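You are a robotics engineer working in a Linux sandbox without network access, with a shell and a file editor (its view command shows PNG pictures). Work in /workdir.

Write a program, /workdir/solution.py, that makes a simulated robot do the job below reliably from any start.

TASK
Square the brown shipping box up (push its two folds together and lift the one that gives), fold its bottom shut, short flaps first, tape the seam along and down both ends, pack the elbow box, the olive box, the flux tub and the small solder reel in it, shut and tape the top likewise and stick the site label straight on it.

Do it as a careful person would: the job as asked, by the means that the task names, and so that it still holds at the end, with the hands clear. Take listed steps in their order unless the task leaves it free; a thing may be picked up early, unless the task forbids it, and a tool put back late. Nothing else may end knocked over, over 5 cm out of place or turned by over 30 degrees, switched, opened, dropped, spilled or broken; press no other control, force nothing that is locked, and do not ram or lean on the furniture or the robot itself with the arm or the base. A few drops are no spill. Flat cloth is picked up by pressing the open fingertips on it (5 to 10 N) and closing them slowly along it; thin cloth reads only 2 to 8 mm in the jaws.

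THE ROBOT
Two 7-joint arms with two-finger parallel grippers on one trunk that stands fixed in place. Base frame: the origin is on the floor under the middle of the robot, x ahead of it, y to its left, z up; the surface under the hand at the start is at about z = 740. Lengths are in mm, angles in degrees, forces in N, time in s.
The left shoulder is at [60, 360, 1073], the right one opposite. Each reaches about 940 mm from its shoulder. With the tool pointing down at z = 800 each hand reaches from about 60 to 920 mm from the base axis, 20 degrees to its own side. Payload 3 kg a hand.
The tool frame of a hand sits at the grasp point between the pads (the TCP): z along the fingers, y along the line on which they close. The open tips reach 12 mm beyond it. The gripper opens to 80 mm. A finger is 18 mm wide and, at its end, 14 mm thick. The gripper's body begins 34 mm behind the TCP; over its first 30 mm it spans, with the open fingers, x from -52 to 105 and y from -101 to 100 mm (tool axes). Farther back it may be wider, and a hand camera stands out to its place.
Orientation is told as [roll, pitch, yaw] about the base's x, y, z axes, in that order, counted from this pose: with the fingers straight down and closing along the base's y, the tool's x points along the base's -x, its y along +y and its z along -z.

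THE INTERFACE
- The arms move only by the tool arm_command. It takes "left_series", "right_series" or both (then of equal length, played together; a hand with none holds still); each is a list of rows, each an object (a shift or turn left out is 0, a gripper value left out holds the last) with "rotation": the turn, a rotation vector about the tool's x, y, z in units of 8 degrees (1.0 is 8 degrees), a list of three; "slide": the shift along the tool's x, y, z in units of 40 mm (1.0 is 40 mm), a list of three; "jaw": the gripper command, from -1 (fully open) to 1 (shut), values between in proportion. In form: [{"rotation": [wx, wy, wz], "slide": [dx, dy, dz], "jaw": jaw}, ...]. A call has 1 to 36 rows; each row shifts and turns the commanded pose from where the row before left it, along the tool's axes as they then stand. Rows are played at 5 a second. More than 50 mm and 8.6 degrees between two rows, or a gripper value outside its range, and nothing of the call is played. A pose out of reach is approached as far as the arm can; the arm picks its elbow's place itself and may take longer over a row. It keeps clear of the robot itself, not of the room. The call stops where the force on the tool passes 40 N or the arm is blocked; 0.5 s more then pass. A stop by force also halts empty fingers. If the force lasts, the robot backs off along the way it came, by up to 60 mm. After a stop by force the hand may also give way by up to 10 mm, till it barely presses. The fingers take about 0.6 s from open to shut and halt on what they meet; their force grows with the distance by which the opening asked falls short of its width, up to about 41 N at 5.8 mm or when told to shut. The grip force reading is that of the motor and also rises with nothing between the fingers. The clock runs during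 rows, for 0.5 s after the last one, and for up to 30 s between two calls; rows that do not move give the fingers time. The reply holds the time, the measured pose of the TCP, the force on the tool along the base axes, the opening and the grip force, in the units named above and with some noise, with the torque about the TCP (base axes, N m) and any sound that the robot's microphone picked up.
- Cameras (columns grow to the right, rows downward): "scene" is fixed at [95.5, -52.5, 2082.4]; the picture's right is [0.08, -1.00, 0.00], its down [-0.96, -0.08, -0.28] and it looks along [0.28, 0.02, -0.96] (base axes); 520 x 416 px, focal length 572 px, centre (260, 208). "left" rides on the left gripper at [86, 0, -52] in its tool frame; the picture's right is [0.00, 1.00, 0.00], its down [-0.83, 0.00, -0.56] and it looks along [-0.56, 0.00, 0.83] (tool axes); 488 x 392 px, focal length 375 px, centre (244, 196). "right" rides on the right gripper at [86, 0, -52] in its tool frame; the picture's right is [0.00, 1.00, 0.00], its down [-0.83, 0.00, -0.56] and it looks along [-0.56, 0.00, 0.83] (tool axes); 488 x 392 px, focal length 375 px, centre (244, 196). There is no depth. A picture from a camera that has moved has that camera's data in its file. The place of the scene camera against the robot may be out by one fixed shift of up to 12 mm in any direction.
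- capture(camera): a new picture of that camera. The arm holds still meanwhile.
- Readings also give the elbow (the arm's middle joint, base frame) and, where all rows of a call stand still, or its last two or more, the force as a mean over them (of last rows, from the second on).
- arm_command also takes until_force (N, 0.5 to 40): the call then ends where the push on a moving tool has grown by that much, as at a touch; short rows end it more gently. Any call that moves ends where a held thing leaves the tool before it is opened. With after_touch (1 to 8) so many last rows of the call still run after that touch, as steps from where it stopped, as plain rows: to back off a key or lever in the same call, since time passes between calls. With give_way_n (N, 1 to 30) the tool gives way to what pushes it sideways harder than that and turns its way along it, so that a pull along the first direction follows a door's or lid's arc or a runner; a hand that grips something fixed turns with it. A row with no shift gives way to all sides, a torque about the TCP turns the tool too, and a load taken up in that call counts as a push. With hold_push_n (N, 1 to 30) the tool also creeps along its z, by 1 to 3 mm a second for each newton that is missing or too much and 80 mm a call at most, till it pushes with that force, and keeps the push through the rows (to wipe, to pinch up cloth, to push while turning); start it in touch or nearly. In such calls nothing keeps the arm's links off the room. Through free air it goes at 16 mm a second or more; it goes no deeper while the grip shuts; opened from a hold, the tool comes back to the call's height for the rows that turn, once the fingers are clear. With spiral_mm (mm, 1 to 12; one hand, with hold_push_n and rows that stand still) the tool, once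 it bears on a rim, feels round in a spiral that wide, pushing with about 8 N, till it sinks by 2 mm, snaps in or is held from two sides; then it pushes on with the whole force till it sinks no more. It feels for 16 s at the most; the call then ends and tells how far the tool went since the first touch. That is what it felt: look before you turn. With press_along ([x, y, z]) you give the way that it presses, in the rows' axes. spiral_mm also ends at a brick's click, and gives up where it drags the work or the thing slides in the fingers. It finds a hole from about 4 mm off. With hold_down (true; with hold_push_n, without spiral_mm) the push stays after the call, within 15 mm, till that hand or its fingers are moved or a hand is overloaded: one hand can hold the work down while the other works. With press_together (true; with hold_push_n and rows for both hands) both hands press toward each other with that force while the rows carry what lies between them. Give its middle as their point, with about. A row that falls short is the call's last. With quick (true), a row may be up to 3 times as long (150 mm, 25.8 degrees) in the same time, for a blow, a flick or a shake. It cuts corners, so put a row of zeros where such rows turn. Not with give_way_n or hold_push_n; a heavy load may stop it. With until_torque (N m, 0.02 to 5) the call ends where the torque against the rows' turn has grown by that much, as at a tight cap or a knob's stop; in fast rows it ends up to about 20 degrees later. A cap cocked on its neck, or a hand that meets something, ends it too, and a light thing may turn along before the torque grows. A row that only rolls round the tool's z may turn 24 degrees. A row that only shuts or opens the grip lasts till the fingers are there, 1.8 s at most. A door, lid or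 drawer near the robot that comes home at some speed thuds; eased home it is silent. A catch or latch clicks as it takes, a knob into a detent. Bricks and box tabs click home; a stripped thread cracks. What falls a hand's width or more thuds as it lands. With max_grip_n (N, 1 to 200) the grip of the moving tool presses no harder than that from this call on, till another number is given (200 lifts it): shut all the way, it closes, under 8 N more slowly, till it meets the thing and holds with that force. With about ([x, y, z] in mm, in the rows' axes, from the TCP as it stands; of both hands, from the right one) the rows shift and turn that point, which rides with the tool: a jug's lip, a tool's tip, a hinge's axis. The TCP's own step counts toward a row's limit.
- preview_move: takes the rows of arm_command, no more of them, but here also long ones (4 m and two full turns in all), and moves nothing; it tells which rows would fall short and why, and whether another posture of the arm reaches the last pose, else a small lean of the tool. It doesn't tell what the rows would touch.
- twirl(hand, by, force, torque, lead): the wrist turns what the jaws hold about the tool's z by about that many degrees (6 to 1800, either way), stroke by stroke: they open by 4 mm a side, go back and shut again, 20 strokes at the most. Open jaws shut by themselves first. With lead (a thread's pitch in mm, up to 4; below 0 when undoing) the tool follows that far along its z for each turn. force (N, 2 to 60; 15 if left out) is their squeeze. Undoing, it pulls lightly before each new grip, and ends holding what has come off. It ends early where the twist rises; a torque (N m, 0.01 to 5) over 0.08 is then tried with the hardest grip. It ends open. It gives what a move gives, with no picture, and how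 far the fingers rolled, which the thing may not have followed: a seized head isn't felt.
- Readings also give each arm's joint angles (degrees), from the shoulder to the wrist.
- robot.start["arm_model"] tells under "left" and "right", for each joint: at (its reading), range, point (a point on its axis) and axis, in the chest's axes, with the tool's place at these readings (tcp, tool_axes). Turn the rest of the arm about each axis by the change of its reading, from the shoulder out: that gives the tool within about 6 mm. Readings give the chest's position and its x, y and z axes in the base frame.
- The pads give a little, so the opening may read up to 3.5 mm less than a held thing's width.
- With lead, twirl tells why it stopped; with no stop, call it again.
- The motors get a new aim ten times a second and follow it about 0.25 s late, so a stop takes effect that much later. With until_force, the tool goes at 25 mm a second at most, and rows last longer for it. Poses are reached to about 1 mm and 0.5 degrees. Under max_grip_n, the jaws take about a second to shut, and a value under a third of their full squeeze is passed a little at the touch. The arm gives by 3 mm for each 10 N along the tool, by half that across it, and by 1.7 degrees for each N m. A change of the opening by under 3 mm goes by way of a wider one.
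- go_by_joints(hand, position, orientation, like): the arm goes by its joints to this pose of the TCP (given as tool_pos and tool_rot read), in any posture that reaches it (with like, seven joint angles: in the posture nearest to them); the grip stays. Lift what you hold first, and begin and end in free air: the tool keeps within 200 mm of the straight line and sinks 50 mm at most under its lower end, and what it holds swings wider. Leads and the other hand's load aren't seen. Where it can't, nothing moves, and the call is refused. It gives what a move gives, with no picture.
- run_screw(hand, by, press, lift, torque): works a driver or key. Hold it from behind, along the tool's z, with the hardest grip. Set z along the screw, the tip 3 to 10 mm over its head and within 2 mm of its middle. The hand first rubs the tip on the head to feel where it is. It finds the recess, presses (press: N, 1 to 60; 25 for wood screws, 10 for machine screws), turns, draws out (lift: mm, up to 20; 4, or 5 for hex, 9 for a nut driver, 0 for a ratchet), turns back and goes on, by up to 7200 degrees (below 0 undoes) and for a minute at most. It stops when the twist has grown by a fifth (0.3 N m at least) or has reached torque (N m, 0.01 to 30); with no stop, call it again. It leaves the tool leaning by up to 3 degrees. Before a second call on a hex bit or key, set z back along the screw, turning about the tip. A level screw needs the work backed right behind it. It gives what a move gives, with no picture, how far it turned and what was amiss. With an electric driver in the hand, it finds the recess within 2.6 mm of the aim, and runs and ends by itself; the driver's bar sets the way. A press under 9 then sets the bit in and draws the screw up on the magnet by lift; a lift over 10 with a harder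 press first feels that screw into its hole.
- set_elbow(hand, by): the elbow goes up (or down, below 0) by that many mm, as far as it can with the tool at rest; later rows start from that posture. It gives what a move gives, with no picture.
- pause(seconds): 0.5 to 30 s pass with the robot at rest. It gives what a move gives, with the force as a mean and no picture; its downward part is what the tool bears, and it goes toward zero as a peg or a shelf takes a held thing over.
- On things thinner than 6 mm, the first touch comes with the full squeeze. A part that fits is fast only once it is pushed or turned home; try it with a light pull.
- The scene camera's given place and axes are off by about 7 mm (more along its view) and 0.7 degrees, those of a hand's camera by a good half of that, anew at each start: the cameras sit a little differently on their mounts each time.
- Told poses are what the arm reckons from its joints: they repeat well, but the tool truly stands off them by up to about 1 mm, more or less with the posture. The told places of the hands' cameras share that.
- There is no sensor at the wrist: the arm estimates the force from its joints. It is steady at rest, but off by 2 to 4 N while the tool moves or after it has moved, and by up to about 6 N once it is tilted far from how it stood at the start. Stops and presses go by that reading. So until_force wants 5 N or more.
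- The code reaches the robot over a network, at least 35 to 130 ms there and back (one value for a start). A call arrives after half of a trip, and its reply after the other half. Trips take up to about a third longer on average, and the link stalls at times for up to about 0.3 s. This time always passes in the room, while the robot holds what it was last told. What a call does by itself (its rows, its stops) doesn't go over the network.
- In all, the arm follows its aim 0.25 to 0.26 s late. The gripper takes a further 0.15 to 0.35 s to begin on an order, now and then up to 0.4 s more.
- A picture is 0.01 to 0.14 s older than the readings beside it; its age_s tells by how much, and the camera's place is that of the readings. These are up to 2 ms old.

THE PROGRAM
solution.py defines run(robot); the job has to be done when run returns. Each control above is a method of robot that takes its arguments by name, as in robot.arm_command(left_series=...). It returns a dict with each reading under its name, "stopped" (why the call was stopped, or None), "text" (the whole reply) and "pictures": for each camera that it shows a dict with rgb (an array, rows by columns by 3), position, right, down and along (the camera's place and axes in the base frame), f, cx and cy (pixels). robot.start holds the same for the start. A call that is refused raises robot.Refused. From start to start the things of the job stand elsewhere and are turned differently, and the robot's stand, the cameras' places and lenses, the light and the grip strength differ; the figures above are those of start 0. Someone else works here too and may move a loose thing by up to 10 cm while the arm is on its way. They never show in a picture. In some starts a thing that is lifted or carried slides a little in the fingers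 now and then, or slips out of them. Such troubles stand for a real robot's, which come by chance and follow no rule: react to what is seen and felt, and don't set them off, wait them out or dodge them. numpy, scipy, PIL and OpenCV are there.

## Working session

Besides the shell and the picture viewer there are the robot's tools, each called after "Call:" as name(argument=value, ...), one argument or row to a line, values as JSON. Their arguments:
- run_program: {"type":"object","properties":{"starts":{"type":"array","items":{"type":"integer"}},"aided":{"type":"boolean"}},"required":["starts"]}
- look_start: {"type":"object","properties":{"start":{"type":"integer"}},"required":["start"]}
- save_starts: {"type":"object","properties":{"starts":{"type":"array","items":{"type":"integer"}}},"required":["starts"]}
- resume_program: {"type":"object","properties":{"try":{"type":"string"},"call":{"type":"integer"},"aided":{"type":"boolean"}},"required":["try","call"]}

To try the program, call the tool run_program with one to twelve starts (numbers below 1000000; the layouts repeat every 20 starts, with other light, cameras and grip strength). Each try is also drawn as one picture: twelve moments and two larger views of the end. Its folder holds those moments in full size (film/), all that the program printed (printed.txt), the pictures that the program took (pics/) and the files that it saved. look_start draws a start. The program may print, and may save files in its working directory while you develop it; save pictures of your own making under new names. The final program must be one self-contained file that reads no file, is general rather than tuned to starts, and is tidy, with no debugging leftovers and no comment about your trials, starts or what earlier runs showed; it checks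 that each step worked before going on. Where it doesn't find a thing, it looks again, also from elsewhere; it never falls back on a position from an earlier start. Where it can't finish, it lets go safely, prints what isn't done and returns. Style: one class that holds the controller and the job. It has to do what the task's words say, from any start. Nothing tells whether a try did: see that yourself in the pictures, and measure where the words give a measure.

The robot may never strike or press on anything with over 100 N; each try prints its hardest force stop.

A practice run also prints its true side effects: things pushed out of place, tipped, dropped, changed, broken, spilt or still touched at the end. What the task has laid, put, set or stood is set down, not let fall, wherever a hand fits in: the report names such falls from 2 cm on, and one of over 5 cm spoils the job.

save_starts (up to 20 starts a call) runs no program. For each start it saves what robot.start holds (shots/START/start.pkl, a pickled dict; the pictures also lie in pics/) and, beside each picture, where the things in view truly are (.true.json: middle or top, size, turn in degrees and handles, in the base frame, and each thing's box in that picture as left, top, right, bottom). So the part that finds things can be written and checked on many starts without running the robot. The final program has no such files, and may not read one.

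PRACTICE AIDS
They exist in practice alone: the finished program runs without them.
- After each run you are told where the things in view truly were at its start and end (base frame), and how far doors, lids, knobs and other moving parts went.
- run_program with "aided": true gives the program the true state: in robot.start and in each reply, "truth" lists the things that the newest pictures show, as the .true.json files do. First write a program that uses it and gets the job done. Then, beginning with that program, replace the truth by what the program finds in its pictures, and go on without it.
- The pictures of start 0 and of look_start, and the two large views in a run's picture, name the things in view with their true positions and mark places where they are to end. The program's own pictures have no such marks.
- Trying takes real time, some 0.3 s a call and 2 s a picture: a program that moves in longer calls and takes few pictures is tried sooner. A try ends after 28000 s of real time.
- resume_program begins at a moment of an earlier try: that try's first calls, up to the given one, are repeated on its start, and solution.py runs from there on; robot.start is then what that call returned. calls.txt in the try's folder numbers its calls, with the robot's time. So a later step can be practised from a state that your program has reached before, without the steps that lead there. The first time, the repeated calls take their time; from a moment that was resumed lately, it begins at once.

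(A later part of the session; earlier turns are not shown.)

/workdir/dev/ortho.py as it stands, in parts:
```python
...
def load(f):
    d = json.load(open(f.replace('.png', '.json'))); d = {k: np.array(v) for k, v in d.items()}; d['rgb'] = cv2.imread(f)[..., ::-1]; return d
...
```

```bash
cd /workdir && cat dev/p4.py dev/p9.py dev/harness.py dev/x.py dev/off.py dev/layouts.py
```

```text
    # ---------------------------------------------------------------- packing

    def spread_flaps(self):
        """Bends the long flaps outwards, to make way for the hand."""
        self.travel(*self.on_long_flaps(RIM_UPRIGHT, 10, 50, True), gap=0)
        self.move_both([self.on_long_flaps(RIM_UPRIGHT, angle, 0, True) for angle in (10, 0, -15, -30, -45)], step=15)
        self.pause(5)
        self.move_both([self.on_long_flaps(RIM_UPRIGHT, 0, 0, True), self.on_long_flaps(RIM_UPRIGHT, 0, 60, True)],
                       step=20)
        self.find_open_box()

    def find_open_box(self):
        self.go_home()
        print(self.find_box(*(carton(0, (90, 90), (0, SPREAD + more)) for more in (0, -6, -3, 3, 6))), self.box)
        self.go_home('right')

    def clearance(self, pose, gap, obstacles):
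        """How far a hand keeps from the nearest obstacle; each is an outline with the height of its top."""
        points = hand_underside(gap) @ pose[1].T + pose[0]
        return min([99] + [max(z - top, -cv2.pointPolygonTest(cv2.convexHull(corners), (x, y), True))
                           for corners, top in obstacles for x, y, z in points])

    def grasp(self, name, offset):
        """The pose and opening for taking an item that leave the hand most room, and the width gripped."""
        length, width, height = ITEMS[name][:3]
        place = self.items[name]
        obstacles = [(self.feeder_outline(), LABEL_LEVEL),
                     (outline(block([-120, 120], [-HALF_U, HALF_U], [0]), self.box), RIM_UPRIGHT + FLAP)]
        obstacles += [(outline(np.vstack(sum(item_top(other).values(), [])), at), TRAY_FLOOR + ITEMS[other][2])
                      for other, at in self.items.items() if other != name]
        options = []
        for turn in range(0, 360, 15 if length == width else 90 if length < 60 else 180):
            yaw = wrap(place[2] + turn + 90) - 90
            across = width if turn % 180 == 0 else length
            for depth in (21, 16, 12):
                top = vec(place[0], place[1], TRAY_FLOOR + height)
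                pose = touching(top, turned(UP, yaw) @ FINGERS_DOWN, (offset, 0, 12 - depth))
                room = self.clearance(pose, across + 20, obstacles)
                merit = min(room, 10) + depth / 3 - abs(yaw + 70) / 100 - 20 * (not -235 < yaw < 50)
                options.append((merit, len(options), pose, across))
        return max(options)[2:]

    def pack(self, name):
        height, _, across, base = ITEMS[name][2:]
        hand_across = across if base else np.clip(across, -26, 26)
        offset = -abs(across - hand_across)
        self.find_item(name)
        pose, width = self.grasp(name, offset)
        self.travel(left=shifted(pose, UP * 110), gap=80)
        print('  hover', self.spot(self.look('left'), item_top(name), range(0, 360, 15)), pose[0], width)
        self.move([shifted(pose, UP * 35)], gap=width + 20)
        if not self.attempt([pose], step=5, until_force=8):
            raise Trouble(f'the fingers came down on the {name}')
        self.grip('left', 0, 30)
        print('  gap', self.opening('left'))
        if abs(self.opening('left') - width) > 6:
            raise Trouble(f'the {name} was missed')
        level = TABLE + CARD + (ITEMS[base][2] if base else 0)
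        middle, _, v = box_frame(self.box, pose[0][2] + level - TRAY_FLOOR)
        goal = middle + v * hand_across, tool_axes(-UP, -v * np.sign(across))
        self.travel(left=shifted(goal, UP * (RIM_UPRIGHT + FLAP + 15 - level)), height=pose[0][2] + 205)
        self.move([shifted(goal, UP * 15)], step=20)
        print('  F', self.force('left'))
        self.attempt([shifted(goal, -UP * 8)], step=2, until_force=6)
        print('  down', self.pose('left')[0] - goal[0])
        self.grip('left', width + 18)
        self.move([shifted(goal, UP * 60), shifted(goal, UP * (RIM_UPRIGHT + FLAP - level))], step=30)
        print('  seen', self.spot(self.look('left'), item_top(name, level), range(0, 360, 15)), middle + v * across)
        del self.items[name]

    def fold_top(self):
        self.find_open_box()
        self.fold_flaps(RIM_UPRIGHT, SPREAD)
        self.find_box(carton(0, (90, 90), (88, 52)))
    # ---------------------------------------------------------------- the job

    def steps(self):
        return [('find the things', self.survey), ('square the box up', self.square_up),
                ('turn its bottom up', self.turn_bottom_up), ('fold its bottom shut', self.fold_bottom),
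                ('take the tape gun', self.take_gun), ('tape', lambda: self.run_tape(RIM_INVERTED + CARD)),
 ('put back', self.put_gun_back), ('look', lambda: self.tape_pictures(930)), ('turn it upright', self.turn_upright),
   ('spread', self.spread_flaps), *((f'pack the {name}', lambda name=name: self.pack(name)) for name in ITEMS),
   ('fold top', self.fold_top), ('gun', self.take_gun), ('tape top', lambda: self.run_tape(RIM_UPRIGHT + CARD)), ('put back', self.put_gun_back), ('look', lambda: self.tape_pictures(848))]

    def work(self):
        steps = self.steps()
        for number, (_, step) in enumerate(steps):
            try:
                step()
            except (Trouble, self.robot.Refused) as trouble:
                print(f'Stopped: {trouble}. Not done:', ', '.join(name for name, _ in steps[number:]))
                return


def run(robot):
    Packer(robot).work()

# ======== development harness ========
import pickle, base64, sys, traceback
np.set_printoptions(suppress=True, precision=1, linewidth=200)
class Counted:
    def __init__(s, r): s.r = r; s.n = 0; s.start = r.start; s.Refused = r.Refused
    def __getattr__(s, k):
        def f(**kw):
            s.n += 1; return getattr(s.r, k)(**kw)
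        return f
class Dev(Packer):
    truth = {}
    def where(s): return [f'{f.name}:{f.lineno}' for f in traceback.extract_stack() if f.name not in ('where', 'roll', 'attempt', 'move', 'move_both', 'note', 'log')][-1]
    def log(s, *a): print(f'[{s.robot.n} {s.where()}]', *a)
    def note(s, reply):
        super().note(reply)
        for l in reply['text'].splitlines():
            if l.startswith('heard') or 'leant' in l or 'out of reach' in l: s.log(l[:260])
        if reply.get('stopped'): s.log('STOP', reply['stopped'][:110], s.pose('left')[0], s.pose('right')[0])
        for h in HANDS:
            q = np.array(reply.get(h + '_joint angles', [0, 0, 0, 90, 0, 90, 0]))
            m = np.minimum(q - vec(-164, -99, -164, 6, -164, -33, -209), vec(164, 99, 164, 174, 164, 179, 119) - q).min()
            if m < 8 and np.abs(q - getattr(s, 'q' + h, 0)).max() > 8: s.log('LIMIT', h, q); setattr(s, 'q' + h, q)
        if 'out of reach' in reply['text'] or VERBOSE > 1: s.log(*[vec(*reply[h + k]).round().astype(int) for h in HANDS for k in ('_tool_pos', '_joint angles', '_elbow')])
        return reply
    def attempt(s, *a, **k):
        r = super().attempt(*a, **k)
        if k.get('pressing') and VERBOSE: s.log('F', s.force('left'), s.force('right'), s.opening('left'), s.opening('right'))
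        return r
    def swing(s, h, *a, **k):
        q = vec(*s.readings[h + '_joint angles']); super().swing(h, *a, **k); s.log('swing', h, q.round(), vec(*s.readings[h + '_joint angles']).round())
    def capture(s, hand):
        r = s.robot.capture(camera=hand); s.truth = {t['name'].replace('brown shipping ', ''): t for t in r.get('truth') or []}
        return r['pictures'][hand]
    def find(s, name, *a, **k):
        p = super().find(name, *a, **k); T = s.truth
        ang = ' '.join(''.join(w[0] for w in k.split()[1:]) + '=%.0f' % v['now'] for k, v in sorted(T.items()) if 'now' in v and abs(v['now']) > 0.6) if name == 'box' else ''
        t = T.get('box inside' if name == 'box' else name, {})
        print(f'[{s.robot.n}] found', name, p, 'true', t.get('top', t.get('centre')), t.get('yaw'), ang); return p
    def work(s):
        steps = s.steps(); first = 0
        if STATE:
            first, s.robot.n, state = pickle.loads(base64.b64decode(STATE)); s.__dict__.update(state)
        for i, (name, step) in list(enumerate(steps + [('end', None)]))[first:]:
            state = {k: v for k, v in s.__dict__.items() if k not in ('robot', 'readings', 'truth', 'view')}
            pickle.dump((i, s.robot.n, state), open(f'state{i}.pkl', 'wb'))
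            if step is None or i > LAST: break
            print(f'== {i} {name} (call {s.robot.n})')
            try: step()
            except (Trouble, s.robot.Refused) as e:
                print('TROUBLE', e, [f'{f.name}:{f.lineno}' for f in traceback.extract_tb(e.__traceback__)][1:-1]); return
            if i == 0: print('box', s.box, 'gun', s.gun, 'label', s.label, 'work', s.work_place, s.lying_place, 'mount', *s.mount_error.values())
def run(robot):
    Dev(Counted(robot)).work()
class D2(Dev):
    def on_label(s, alpha, back=0, up=0, depth=17):
        m, u, v = box_frame(s.label, LABEL_LEVEL + up)
        return touching(m + v * (depth - LABEL_LENGTH / 2 - back), tool_axes(v * cosd(alpha) - UP * sind(alpha), -u), (0, 0, 12))
    def lay(s, phi, alpha, L=97, up=0, back=0):
        m, u, v = box_frame(s.box, 848 + up)
        return touching(m - v * 43 + u * (57 - L * cosd(phi) - back) + UP * L * sind(phi), tool_axes(u * cosd(alpha) - UP * sind(alpha), v), (0, 0, 12))
    def capture(s, h):
        p = super().capture(h); t = s.truth.get('site label')
        if t: print('     label', {k: v for k, v in t.items() if k in ('centre', 'yaw', 'size')})
        return p
    def steps(s): return [('x', s.exp)] * 20
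    def exp(s):
        s.go_home()
        s.find_box(carton(0, (90, 90), (90, 90)))
        s.go_home('right')
        s.label = s.find('label', 'left', label_sheet(LABEL_LEVEL), s.label, 330, range(-40, 41, 10), 12)
        s.travel(left=s.on_label(35, 50, 30), gap=30)
        s.move([s.on_label(35, 25, 2), s.on_label(35, 0, 2), s.on_label(35, -2, 11)], step=8)
        print(s.force('left'))
        s.grip('left', 0)
        print(s.opening('left'), s.force('left'))
        s.capture('left')
        for b, u in ((0, 18), (0, 30), (5, 60), (20, 110)):
            s.move([s.on_label(35, b, u)], step=5); print(s.force('left'))
        s.travel(left=s.lay(44, 35, up=25), height=950)
        print(s.robot.n, s.readings['left_joint angles'])
        s.capture('left')
        for phi, alpha, L in ((44, 35, 97), (36, 40, 96), (28, 45, 95), (20, 50, 95), (13, 54, 94), (8, 56, 93)):
            s.move([s.lay(phi, alpha, L)], step=4); print(phi, s.force('left'))
            s.capture('left')
        s.move([s.lay(8, 56, 93, 4, -4)], step=4, gap=12); s.pause(0.5); s.capture('left')
        for b, u in ((10, 8), (25, 15), (45, 40)):
            s.move([s.lay(8, 56, 93, u, b)], step=4); print(s.force('left')); s.capture('left')
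        s.go_home(); s.capture('scene')
def run(robot):
    D2(Counted(robot)).work()
# offline helpers: load saved pictures as views
import sys, json, pickle, numpy as np, cv2, glob, os
os.chdir('/workdir')
src=''.join(open(f).read() for f in sorted(glob.glob('dev/p[1-9].py')))
exec(src)
np.set_printoptions(suppress=True, precision=1, linewidth=200)
def packer(state=None):
    s=Packer.__new__(Packer); s.mount_error={h:np.zeros(3) for h in HANDS}; s.colour_cast={h:np.zeros(2) for h in HANDS}
    if state: s.__dict__.update(pickle.load(open(state,'rb'))[2])
    return s
def picture(f):
    j=json.load(open(f[:-4]+'.json')); j=j.get('camera',j) if isinstance(j.get('camera'),dict) else j
    j['rgb']=cv2.imread(f)[...,::-1].copy(); return j
def draw(s,f,view,shape,origin,axes,im=None):
    im=cv2.imread(f) if im is None else im
    for c,ps in shape.items():
        for p in ps:
            cv2.polylines(im,[cv2.convexHull(np.round(s.pixels(view,p@axes.T+origin)*16).astype(np.int32))],True,(255,255,0),1,cv2.LINE_AA,4)
    return im
import json, numpy as np, cv2
W=np.full((4*330,5*400,3),255,np.uint8)
for i in range(20):
    th={}
    for c in ['scene','left','right']:
        for t in json.load(open(f'shots/{i}/pics/000_{c}.true.json'))['things']: th[t['name']]=t
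    ox,oy=i%5*400,i//5*330
    P=lambda p:(int(ox+160-p[1]/3.2),int(oy+330-(p[0]-50)/3.2))
    def rect(c,s,yaw,col):
        a=np.radians(yaw);e=np.array([np.cos(a),np.sin(a)]);f=np.array([-e[1],e[0]]);c=np.array(c[:2])
        cv2.polylines(W,[np.array([P(c+e*s[0]/2*p+f*s[1]/2*q) for p,q in [(1,1),(1,-1),(-1,-1),(-1,1)]])],True,col,1)
    for n,t in th.items():
        if 'size' in t and 'brown' not in n: rect(t['centre'],t['size'],t['yaw'],(0,0,255) if 'gun' in n else (0,0,0))
    t=th['brown shipping box inside'];a=np.radians(t['yaw']);e=np.array([np.cos(a),np.sin(a)]);f=np.array([-e[1],e[0]])
    c=np.array(t['top'][:2])+f*45+e*85
    rect(c,(410,272),t['yaw'],(0,120,200))
    for y in (360,-360): cv2.circle(W,P((60,y)),4,(255,0,0),-1)
    cv2.putText(W,str(i),(ox+5,oy+20),0,0.6,(0,0,0))
    cv2.line(W,P((300,500)),P((300,-700)),(200,200,200))
    print(i,c.round(),t['yaw'],end=' | ')
cv2.imwrite('v/a.png',W)
```

```bash
cd /workdir && ls runs | tail -8 && ls runs/062*/ && ls runs/062*/pics | tail -30 && tail -30 runs/062*/printed.txt && python3 dev/layouts.py
```

```text
055_start9
056_start9
057_start9
058_start9
059_start9
060_start9
061_start9
062_start9
calls.txt
film
film.png
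pics
printed.txt
solution.py
state19.pkl
state20.pkl
301_right.json
301_right.png
304_left.json
304_left.png
308_left.json
308_left.png
315_left.json
315_left.png
317_left.json
317_left.png
319_left.json
319_left.png
321_left.json
321_left.png
323_left.json
323_left.png
325_left.json
325_left.png
327_left.json
327_left.png
330_left.json
330_left.png
332_left.json
332_left.png
334_left.json
334_left.png
336_left.json
336_left.png
343_scene.json
343_scene.png
     label {'centre': [443.0, -173.0, 911.0], 'size': [76.0, 114.0, 0.0], 'yaw': 178.0}
44 [-2.2  0.1  1.4]
     label {'centre': [443.0, -174.0, 886.0], 'size': [76.0, 114.0, 0.0], 'yaw': 178.0}
36 [-3.9 -0.1  2.1]
     label {'centre': [443.0, -171.0, 880.0], 'size': [76.0, 114.0, 0.0], 'yaw': 178.0}
28 [-5.3 -0.3  1.3]
     label {'centre': [444.0, -169.0, 875.0], 'size': [76.0, 114.0, 0.0], 'yaw': 178.0}
[269 exp:976] LIMIT left [  15.    43.5   27.8   94.6 -146.8  -28.     3. ]
20 [-2.4 -0.1  1.4]
     label {'centre': [442.0, -165.0, 870.0], 'size': [76.0, 114.0, 0.0], 'yaw': 178.0}
13 [-4.1 -1.   2.5]
     label {'centre': [443.0, -166.0, 864.0], 'size': [76.0, 114.0, 0.0], 'yaw': 178.0}
[273 exp:976] LIMIT left [  24.1   43.4   18.9   91.3 -149.7  -30.4    9.9]
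8 [-3.6 -1.7  2.5]
     label {'centre': [443.0, -164.0, 861.0], 'size': [76.0, 114.0, 0.0], 'yaw': 178.0}
     label {'centre': [443.0, -161.0, 862.0], 'size': [76.0, 114.0, 0.0], 'yaw': 178.0}
[-2.7 -1.4  1.7]
     label {'centre': [443.0, -159.0, 859.0], 'size': [76.0, 114.0, 0.0], 'yaw': 178.0}
[-4.   0.6  1.1]
     label {'centre': [443.0, -156.0, 845.0], 'size': [76.0, 114.0, 0.0], 'yaw': 178.0}
[-2.3 -1.8  0. ]
     label {'centre': [443.0, -156.0, 845.0], 'size': [76.0, 114.0, 0.0], 'yaw': 178.0}
[284 travel:262] left hand out of reach, approached as far as the arm can: row 1 (row 1: joint 5, 6 at its end (1 is at the shoulder); short by 12.0 mm and 1.0 degrees)
[284 travel:262] LIMIT left [   8.6   35.1   34.8   98.  -163.6  -32.9   20.5]
[284 travel:262] [446 -74 941] [   9   35   35   98 -164  -33   20] [ 288  278 1292] [ 449 -501 1150] [ -8 -27 -10 133  -5  73 -16] [ -10 -365 1392]
[285 travel:268] left hand out of reach, approached as far as the arm can: row 1 (row 1: joint 5, 6 at its end (1 is at the shoulder); short by 35.0 mm and 1.0 degrees)
[285 travel:268] [445 -73 951] [   8   34   35   98 -163  -33   20] [ 284  280 1297] [ 449 -501 1150] [ -8 -27 -10 133  -5  73 -16] [ -10 -365 1392]
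[286 swing:923] swing left [   8.   34.   35.   98. -163.  -33.   20.] [ 65. -44. -43. 135. -29.  82.  35.]
[289 swing:923] swing left [ 65. -44. -43. 135. -29.  81.  35.] [  4. -30.   4. 136.   2.  74.   7.]
     label {'centre': [443.0, -156.0, 845.0], 'size': [76.0, 114.0, 0.0], 'yaw': 178.0}
0 [ 452. -221.] -73.0 | 1 [ 576. -292.] -87.0 | 2 [ 491. -126.] -98.0 | 3 [ 468. -254.] -74.0 | 4 [ 723. -236.] -66.0 | 5 [ 444. -298.] -83.0 | 6 [ 503. -232.] -87.0 | 7 [ 497. -235.] -64.0 | 8 [ 492. -200.] -80.0 | 9 [ 445. -170.] -90.0 | 10 [ 483. -163.] -72.0 | 11 [ 476. -172.] -86.0 | 12 [ 449. -181.] -102.0 | 13 [ 476. -173.] -114.0 | 14 [ 417. -120.] -92.0 | 15 [ 441. -286.] -104.0 | 16 [ 547. -259.] -63.0 | 17 [ 445. -220.] -90.0 | 18 [ 540. -117.] -75.0 | 19 [ 488. -277.] -114.0 | 
```

View /workdir/start0/pics/000_scene.png

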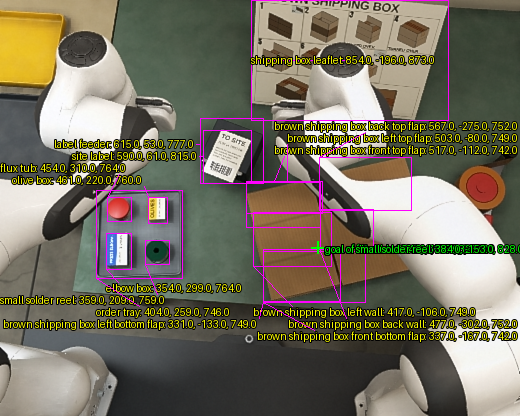

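View /workdir/v/a.png

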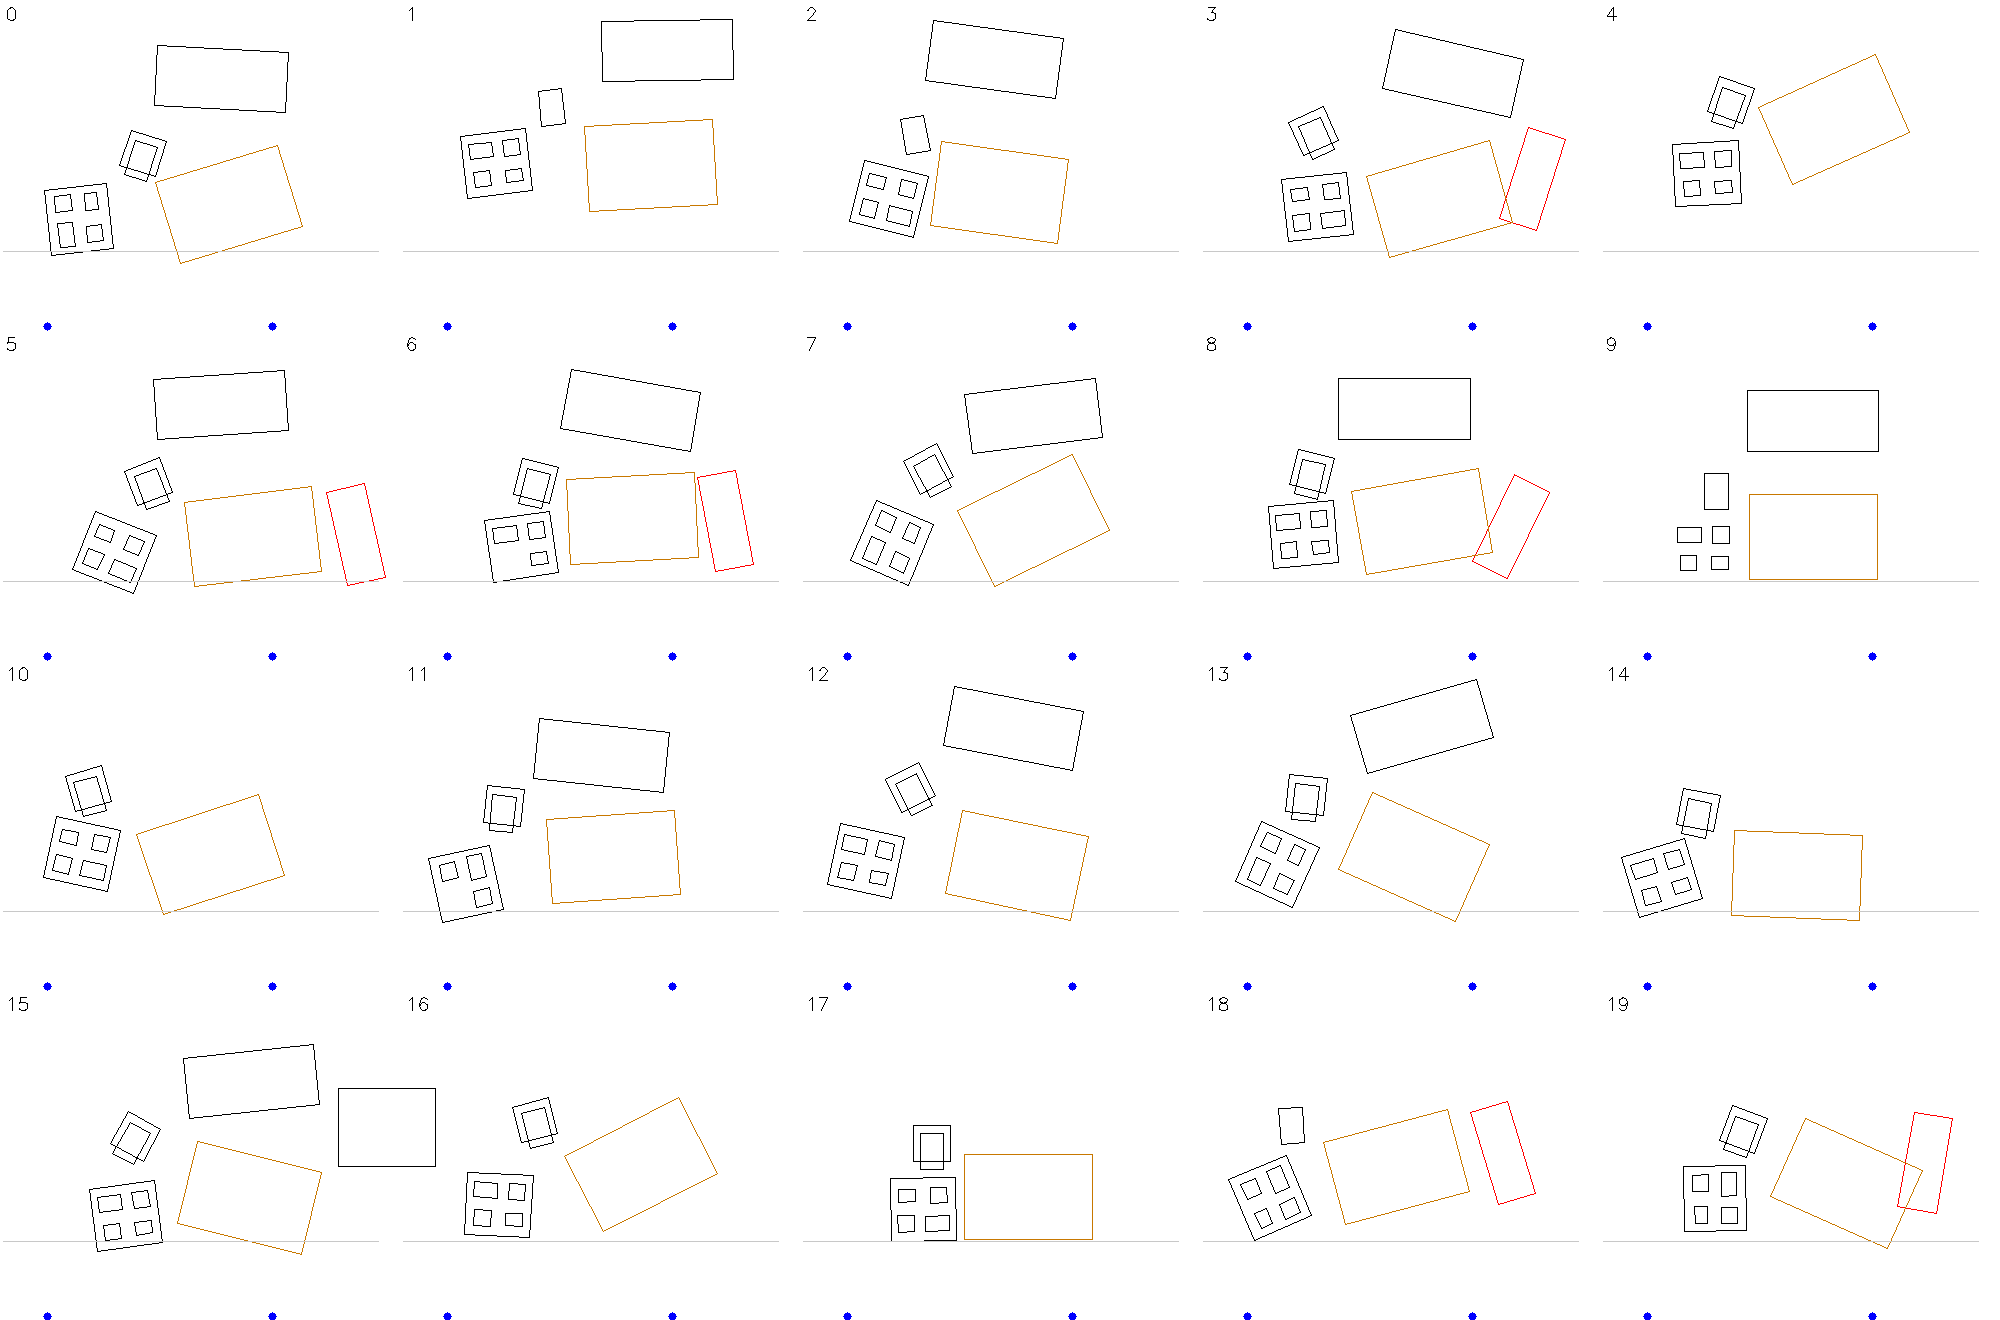

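```bash
cd /workdir && python3 - <<'E'
import json
for i in range(20):
    th={}
    for c in ['scene','left','right']:
        for t in json.load(open(f'shots/{i}/pics/000_{c}.true.json'))['things']: th[t['name']]=t
    f=lambda n:(th[n].get('centre'),th[n].get('yaw')) if n in th else None
    g=[n for n in th if 'gun' in n]
    print(i,'label',f('site label'),'gun',f(g[0]) if g else None,'tray',f('order tray'), 'leaf', f('shipping box leaflet'))
print(sorted(th))
E
cat dev/k12.py; cat dev/ik.py
```

```text
0 label ([590.0, 61.0, 815.0], -108.0) gun None tray ([404.0, 259.0, 746.0], 6.0) leaf ([854.0, -196.0, 873.0], -93.0)
1 label ([762.0, 26.0, 815.0], -84.0) gun None tray ([583.0, 203.0, 746.0], -83.0) leaf ([945.0, -343.0, 873.0], -89.0)
2 label ([675.0, 143.0, 815.0], -80.0) gun None tray ([469.0, 227.0, 746.0], 76.0) leaf ([915.0, -111.0, 873.0], -98.0)
3 label ([663.0, 139.0, 815.0], -66.0) gun ([533.0, -552.0, 769.0], -18.0) tray ([444.0, 136.0, 746.0], 96.0) leaf ([870.0, -298.0, 873.0], -103.0)
4 label ([760.0, 102.0, 815.0], -109.0) gun None tray ([550.0, 170.0, 746.0], -87.0) leaf None
5 label ([597.0, 27.0, 815.0], -69.0) gun ([451.0, -627.0, 769.0], 13.0) tray ([394.0, 145.0, 746.0], 68.0) leaf ([865.0, -195.0, 873.0], -86.0)
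6 label ([598.0, 82.0, 815.0], -104.0) gun ([495.0, -530.0, 769.0], 11.0) tray ([413.0, 124.0, 746.0], -82.0) leaf ([849.0, -226.0, 873.0], -100.0)
7 label ([638.0, 89.0, 815.0], -62.0) gun None tray ([425.0, 217.0, 746.0], -23.0) leaf ([831.0, -236.0, 873.0], -83.0)
8 label ([628.0, 160.0, 815.0], -104.0) gun ([477.0, -483.0, 769.0], -26.0) tray ([451.0, 181.0, 746.0], -85.0) leaf ([853.0, -142.0, 873.0], -90.0)
9 label ([589.0, 140.0, 815.0], -90.0) gun None tray None leaf ([815.0, -170.0, 873.0], -90.0)
10 label ([669.0, 223.0, 815.0], -74.0) gun None tray ([485.0, 249.0, 746.0], 78.0) leaf None
11 label ([614.0, 183.0, 815.0], -96.0) gun None tray ([390.0, 301.0, 746.0], -168.0) leaf ([800.0, -133.0, 873.0], -96.0)
12 label ([675.0, 148.0, 815.0], -63.0) gun None tray ([463.0, 302.0, 746.0], -102.0) leaf ([886.0, -171.0, 873.0], -101.0)
13 label ([649.0, 174.0, 815.0], -96.0) gun None tray ([452.0, 265.0, 746.0], -24.0) leaf ([893.0, -199.0, 873.0], -74.0)
14 label ([599.0, 202.0, 815.0], -101.0) gun None tray ([409.0, 314.0, 746.0], -73.0) leaf None
15 label ([615.0, 90.0, 815.0], -119.0) gun None tray ([383.0, 109.0, 746.0], -82.0) leaf ([813.0, -293.0, 873.0], -84.0)
16 label ([664.0, 73.0, 815.0], -75.0) gun None tray ([418.0, 196.0, 746.0], -93.0) leaf None
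17 label ([589.0, 90.0, 815.0], -90.0) gun None tray ([404.0, 117.0, 746.0], 91.0) leaf None
18 label ([671.0, 218.0, 815.0], -86.0) gun ([584.0, -458.0, 769.0], 17.0) tray ([441.0, 287.0, 746.0], -157.0) leaf None
19 label ([635.0, 61.0, 815.0], -110.0) gun ([553.0, -529.0, 769.0], -10.0) tray ([439.0, 144.0, 746.0], -179.0) leaf None
['brown shipping box back bottom flap', 'brown shipping box back top flap', 'brown shipping box back wall', 'brown shipping box front bottom flap', 'brown shipping box front top flap', 'brown shipping box inside', 'brown shipping box left top flap', 'brown shipping box left wall', 'elbow box', 'flux tub', 'label feeder', 'olive box', 'order tray', 'red tape gun', 'site label', 'small solder reel']
exec(open('/workdir/dev/off.py').read())
import math
A=vec
exec(open('/workdir/dev/ik.py').read())
def m(h,pose):
    o=all_ik(h,*pose,step=2); o=o[(o[:,9]>1100)&(abs(o[:,0])<120)]
    if not len(o): return '-'
    o=o[o[:,13].argmax()]; return '%d(%d,%d,%d,%d)'%(o[13],*o[3:7])
for i in (0,1,2,4,5,7,9,10,14,15,17,18):
    for c in ['scene','left','right']:
        for t in json.load(open(f'shots/{i}/pics/000_{c}.true.json'))['things']:
            if t['name']=='site label': L=vec(*t['centre'][:2],t['yaw']+90)
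    mm,u,v=box_frame(L,820)
    print(i,L,*[h[0]+str(sd)+':'+m(h,touching(mm-v*40,tool_axes(v*cosd(35)-UP*sind(35),sd*u),(0,0,12))) for h,sd in (('left',-1),('right',1),('right',-1))])
for box in ((490,-160,0),(490,-200,0),(570,-180,0)):
  for h,d,cam in (('left',1,1),('right',1,-1),('right',-1,1),('right',1,1),('right',-1,-1)):
    mm,u,v=box_frame(box,845)
    print(box,h,d,cam,*[m(h,touching(mm-v*43+d*u*(57-L*cosd(phi))+UP*L*sind(phi),tool_axes(d*u*cosd(a)-UP*sind(a),cam*v),(0,0,12))) for phi,a,L in ((44,35,97),(8,56,93))])
LO = A(-164, -99, -164, 6, -164, -33, -209); HI = A(164, 99, 164, 174, 164, 179, 119)
def _rz(t):
    c, s, o = np.cos(t), np.sin(t), np.zeros_like(t); return np.stack([c, -s, o, s, c, o, o, o, o + 1], -1).reshape(-1, 3, 3)
def _ry(t):
    c, s, o = np.cos(t), np.sin(t), np.zeros_like(t); return np.stack([c, o, s, o, o + 1, o, -s, o, c], -1).reshape(-1, 3, 3)
def all_ik(h, p, R, step=1.0):
    """every posture (joints, elbow, wrist)"""
    if h == 'left':
        M = np.diag([1, -1, 1.0]); p = M @ p; R = M @ R @ M
    S = A(60, -360, 1073); q7 = np.radians(np.arange(LO[6], HI[6], step))
    R6 = R @ _rz(-q7); W = p - 207 * R[:, 2] + 88 * R6[:, :, 0]; w = W - S
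    a, b = math.hypot(316, 82.5), math.hypot(384, 82.5)
    cg = ((w ** 2).sum(1) - a * a - b * b) / (2 * a * b); ok = abs(cg) < 1
    q4 = np.arccos(np.clip(cg, -1, 1)) + math.atan2(82.5, 316) + math.atan2(82.5, 384)
    w4 = _ry(-q4) @ A(82.5, 0, 316) + A(-82.5, 0, 384); w6 = np.einsum('nji,nj->ni', R6, w)
    s5 = -w6[:, 1] / w4[:, 0]; ok &= abs(s5) <= 1; s5 = np.clip(s5, -1, 1); out = []
    for q5 in (np.arcsin(s5), (2 * np.pi - np.arcsin(s5)) % (2 * np.pi) - np.pi):
        q6 = np.arctan2(np.cos(q5) * w4[:, 0], w4[:, 2]) - np.arctan2(w6[:, 0], w6[:, 2]); q6 = (q6 + 1.5) % (2 * np.pi) - 1.5
        R3 = R6 @ _ry(-q6) @ _rz(-q5) @ _ry(-q4); E = S + R3 @ A(82.5, 0, 316)
        for sg in (1, -1):
            q2 = sg * np.arccos(np.clip(R3[:, 2, 2], -1, 1)); q1 = np.arctan2(sg * R3[:, 1, 2], sg * R3[:, 0, 2]); q3 = np.arctan2(sg * R3[:, 2, 1], -sg * R3[:, 2, 0])
            out.append(np.c_[np.degrees(np.c_[q1, q2, q3, q4, q5, q6, q7]), E, W][ok])
    o = np.vstack(out); m = np.minimum(o[:, :7] - LO, HI - o[:, :7]).min(1)
    o = np.c_[o, m][m > 0]
    if h == 'left': o[:, [8, 11]] *= -1
    return o
def best_path(h, poses, zmin=860, q0=None, jump=22, step=2.0):
    """the continuous posture path with the greatest least margin"""
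    prev = None; hist = []
    for k, (p, R) in enumerate(poses):
        o = all_ik(h, p, R, step); o = o[(o[:, 9] > zmin + 20) & (o[:, 12] > zmin)]
        if k == 0 and q0 is not None: o = o[abs(o[:, 3:7] - q0[3:7]).max(1) < 40]
        if not len(o): return -k - 100, None
        sc = o[:, 13]; arg = None
        if prev is not None:
            near = (abs(o[:, None, 3:7] - prev[None, :, 3:7]).max(2) < jump) & (np.linalg.norm(o[:, None, 7:10] - prev[None, :, 7:10], axis=2) < 90)
            M = np.where(near, ps[None], -1); arg = M.argmax(1); sc = np.minimum(sc, M.max(1))
            if sc.max() < 0: return -k, None
        prev, ps = o, sc; hist.append((o, arg))
    i = ps.argmax(); best = ps[i]; qs = []
    for o, arg in hist[::-1]:
        qs.append(o[i]); i = arg[i] if arg is not None else 0
    return best, np.array(qs[::-1])
def dense(ws, step=40, turn=10):
    out = [ws[0]]
    for (p0, R0_), (p1, R1) in zip(ws, ws[1:]):
        n = max(1, math.ceil(np.linalg.norm(p1 - p0) / step), math.ceil(ang(R0_, R1) / turn)); rv = Rot.from_matrix(R0_.T @ R1).as_rotvec()
        out += [(p0 + (p1 - p0) * i / n, R0_ @ Rot.from_rotvec(rv * i / n).as_matrix()) for i in range(1, n + 1)]
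    return out
```

```bash
cd /workdir && sed -i "s/for h,d,cam in (('left',1,1),/for h,d,cam in (('left',1,1),('left',-1,-1),('left',-1,1),('left',1,-1),/; s/(('left',-1),('right',1),('right',-1))/(('left',-1),('left',1),('right',1),('right',-1))/" dev/k12.py && python3 dev/k12.py
```

```text
0 [590.  61. -18.] l-1:10(135,-153,44,45) l1:10(135,-153,44,-135) r1:60(108,-79,45,47) r-1:60(108,-79,45,-133)
1 [762.  26.   6.] l-1:54(96,-107,29,43) l1:54(96,-107,29,-137) r1:48(89,-114,15,49) r-1:48(89,-114,15,-131)
2 [675. 143.  10.] l-1:41(120,-122,24,71) l1:41(120,-122,24,-109) r1:52(92,-108,27,41) r-1:52(92,-108,27,-139)
4 [760. 102. -19.] l-1:13(107,150,34,-175) l1:13(107,150,34,5) r1:38(69,-75,48,25) r-1:38(69,-75,48,-155)
5 [597.  27.  21.] l-1:54(119,-83,38,53) l1:54(119,-83,38,-127) r1:17(124,-146,38,49) r-1:17(124,-146,38,-131)
7 [638.  89.  28.] l-1:55(118,-77,33,51) l1:55(118,-77,33,-129) r1:16(110,-147,34,33) r-1:16(110,-147,34,-147)
9 [589. 140.   0.] l-1:24(138,-139,41,67) l1:24(138,-139,41,-113) r1:58(104,-97,41,45) r-1:58(104,-97,41,-135)
10 [669. 223.  16.] l-1:37(126,-126,29,71) l1:37(126,-126,29,-109) r1:44(80,-101,24,31) r-1:44(80,-101,24,-149)
14 [599. 202. -11.] l-1:2(144,-161,47,27) l1:2(144,-161,47,-153) r1:47(84,-70,47,33) r-1:47(84,-70,47,-147)
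15 [615.  90. -29.] l-1:4(134,159,45,-193) l1:4(134,159,45,-13) r1:52(91,-69,59,41) r-1:52(91,-69,59,-139)
17 [589.  90.   0.] l-1:32(132,-131,34,71) l1:32(132,-131,34,-109) r1:61(111,-97,29,53) r-1:61(111,-97,29,-127)
18 [671. 218.   4.] l-1:19(130,-144,40,55) l1:19(130,-144,40,-125) r1:42(77,-80,30,27) r-1:42(77,-80,30,-153)
(490, -160, 0) left 1 1 33(121,-80,0,-89) 45(123,-63,13,-97)
(490, -160, 0) left -1 -1 - 37(50,-17,98,63)
(490, -160, 0) left -1 1 - 37(50,-17,98,-117)
(490, -160, 0) left 1 -1 52(121,97,21,-47) 52(121,82,28,-19)
(490, -160, 0) right 1 -1 53(120,-37,87,65) 46(127,-43,69,71)
(490, -160, 0) right -1 1 19(154,-52,29,-147) 22(151,-71,39,-129)
(490, -160, 0) right 1 1 56(117,-58,109,-99) 48(125,-62,89,-97)
(490, -160, 0) right -1 -1 22(151,80,60,-55) 23(150,87,64,-51)
(490, -200, 0) left 1 1 32(115,-79,0,-87) 45(118,-56,12,-99)
(490, -200, 0) left -1 -1 - -
(490, -200, 0) left -1 1 - -
(490, -200, 0) left 1 -1 57(116,103,31,-41) 58(115,77,25,-13)
(490, -200, 0) right 1 -1 48(125,-46,89,69) 42(131,-53,74,75)
(490, -200, 0) right -1 1 18(154,-48,35,-153) 21(152,-70,44,-135)
(490, -200, 0) right 1 1 50(123,-62,109,-99) 43(130,-67,91,-97)
(490, -200, 0) right -1 -1 23(150,84,80,-59) 23(150,85,68,-55)
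(570, -180, 0) left 1 1 35(115,-26,2,-139) 47(112,-28,14,-127)
(570, -180, 0) left -1 -1 - -
(570, -180, 0) left -1 1 - -
(570, -180, 0) left 1 -1 65(108,93,36,-35) 63(107,69,30,-11)
(570, -180, 0) right 1 -1 62(111,-36,83,55) 56(117,-44,69,63)
(570, -180, 0) right -1 1 31(142,-21,28,-169) 34(139,-53,35,-143)
(570, -180, 0) right 1 1 64(109,-55,98,-113) 58(115,-58,81,-109)
(570, -180, 0) right -1 -1 37(136,78,68,-53) 37(136,78,61,-49)
```

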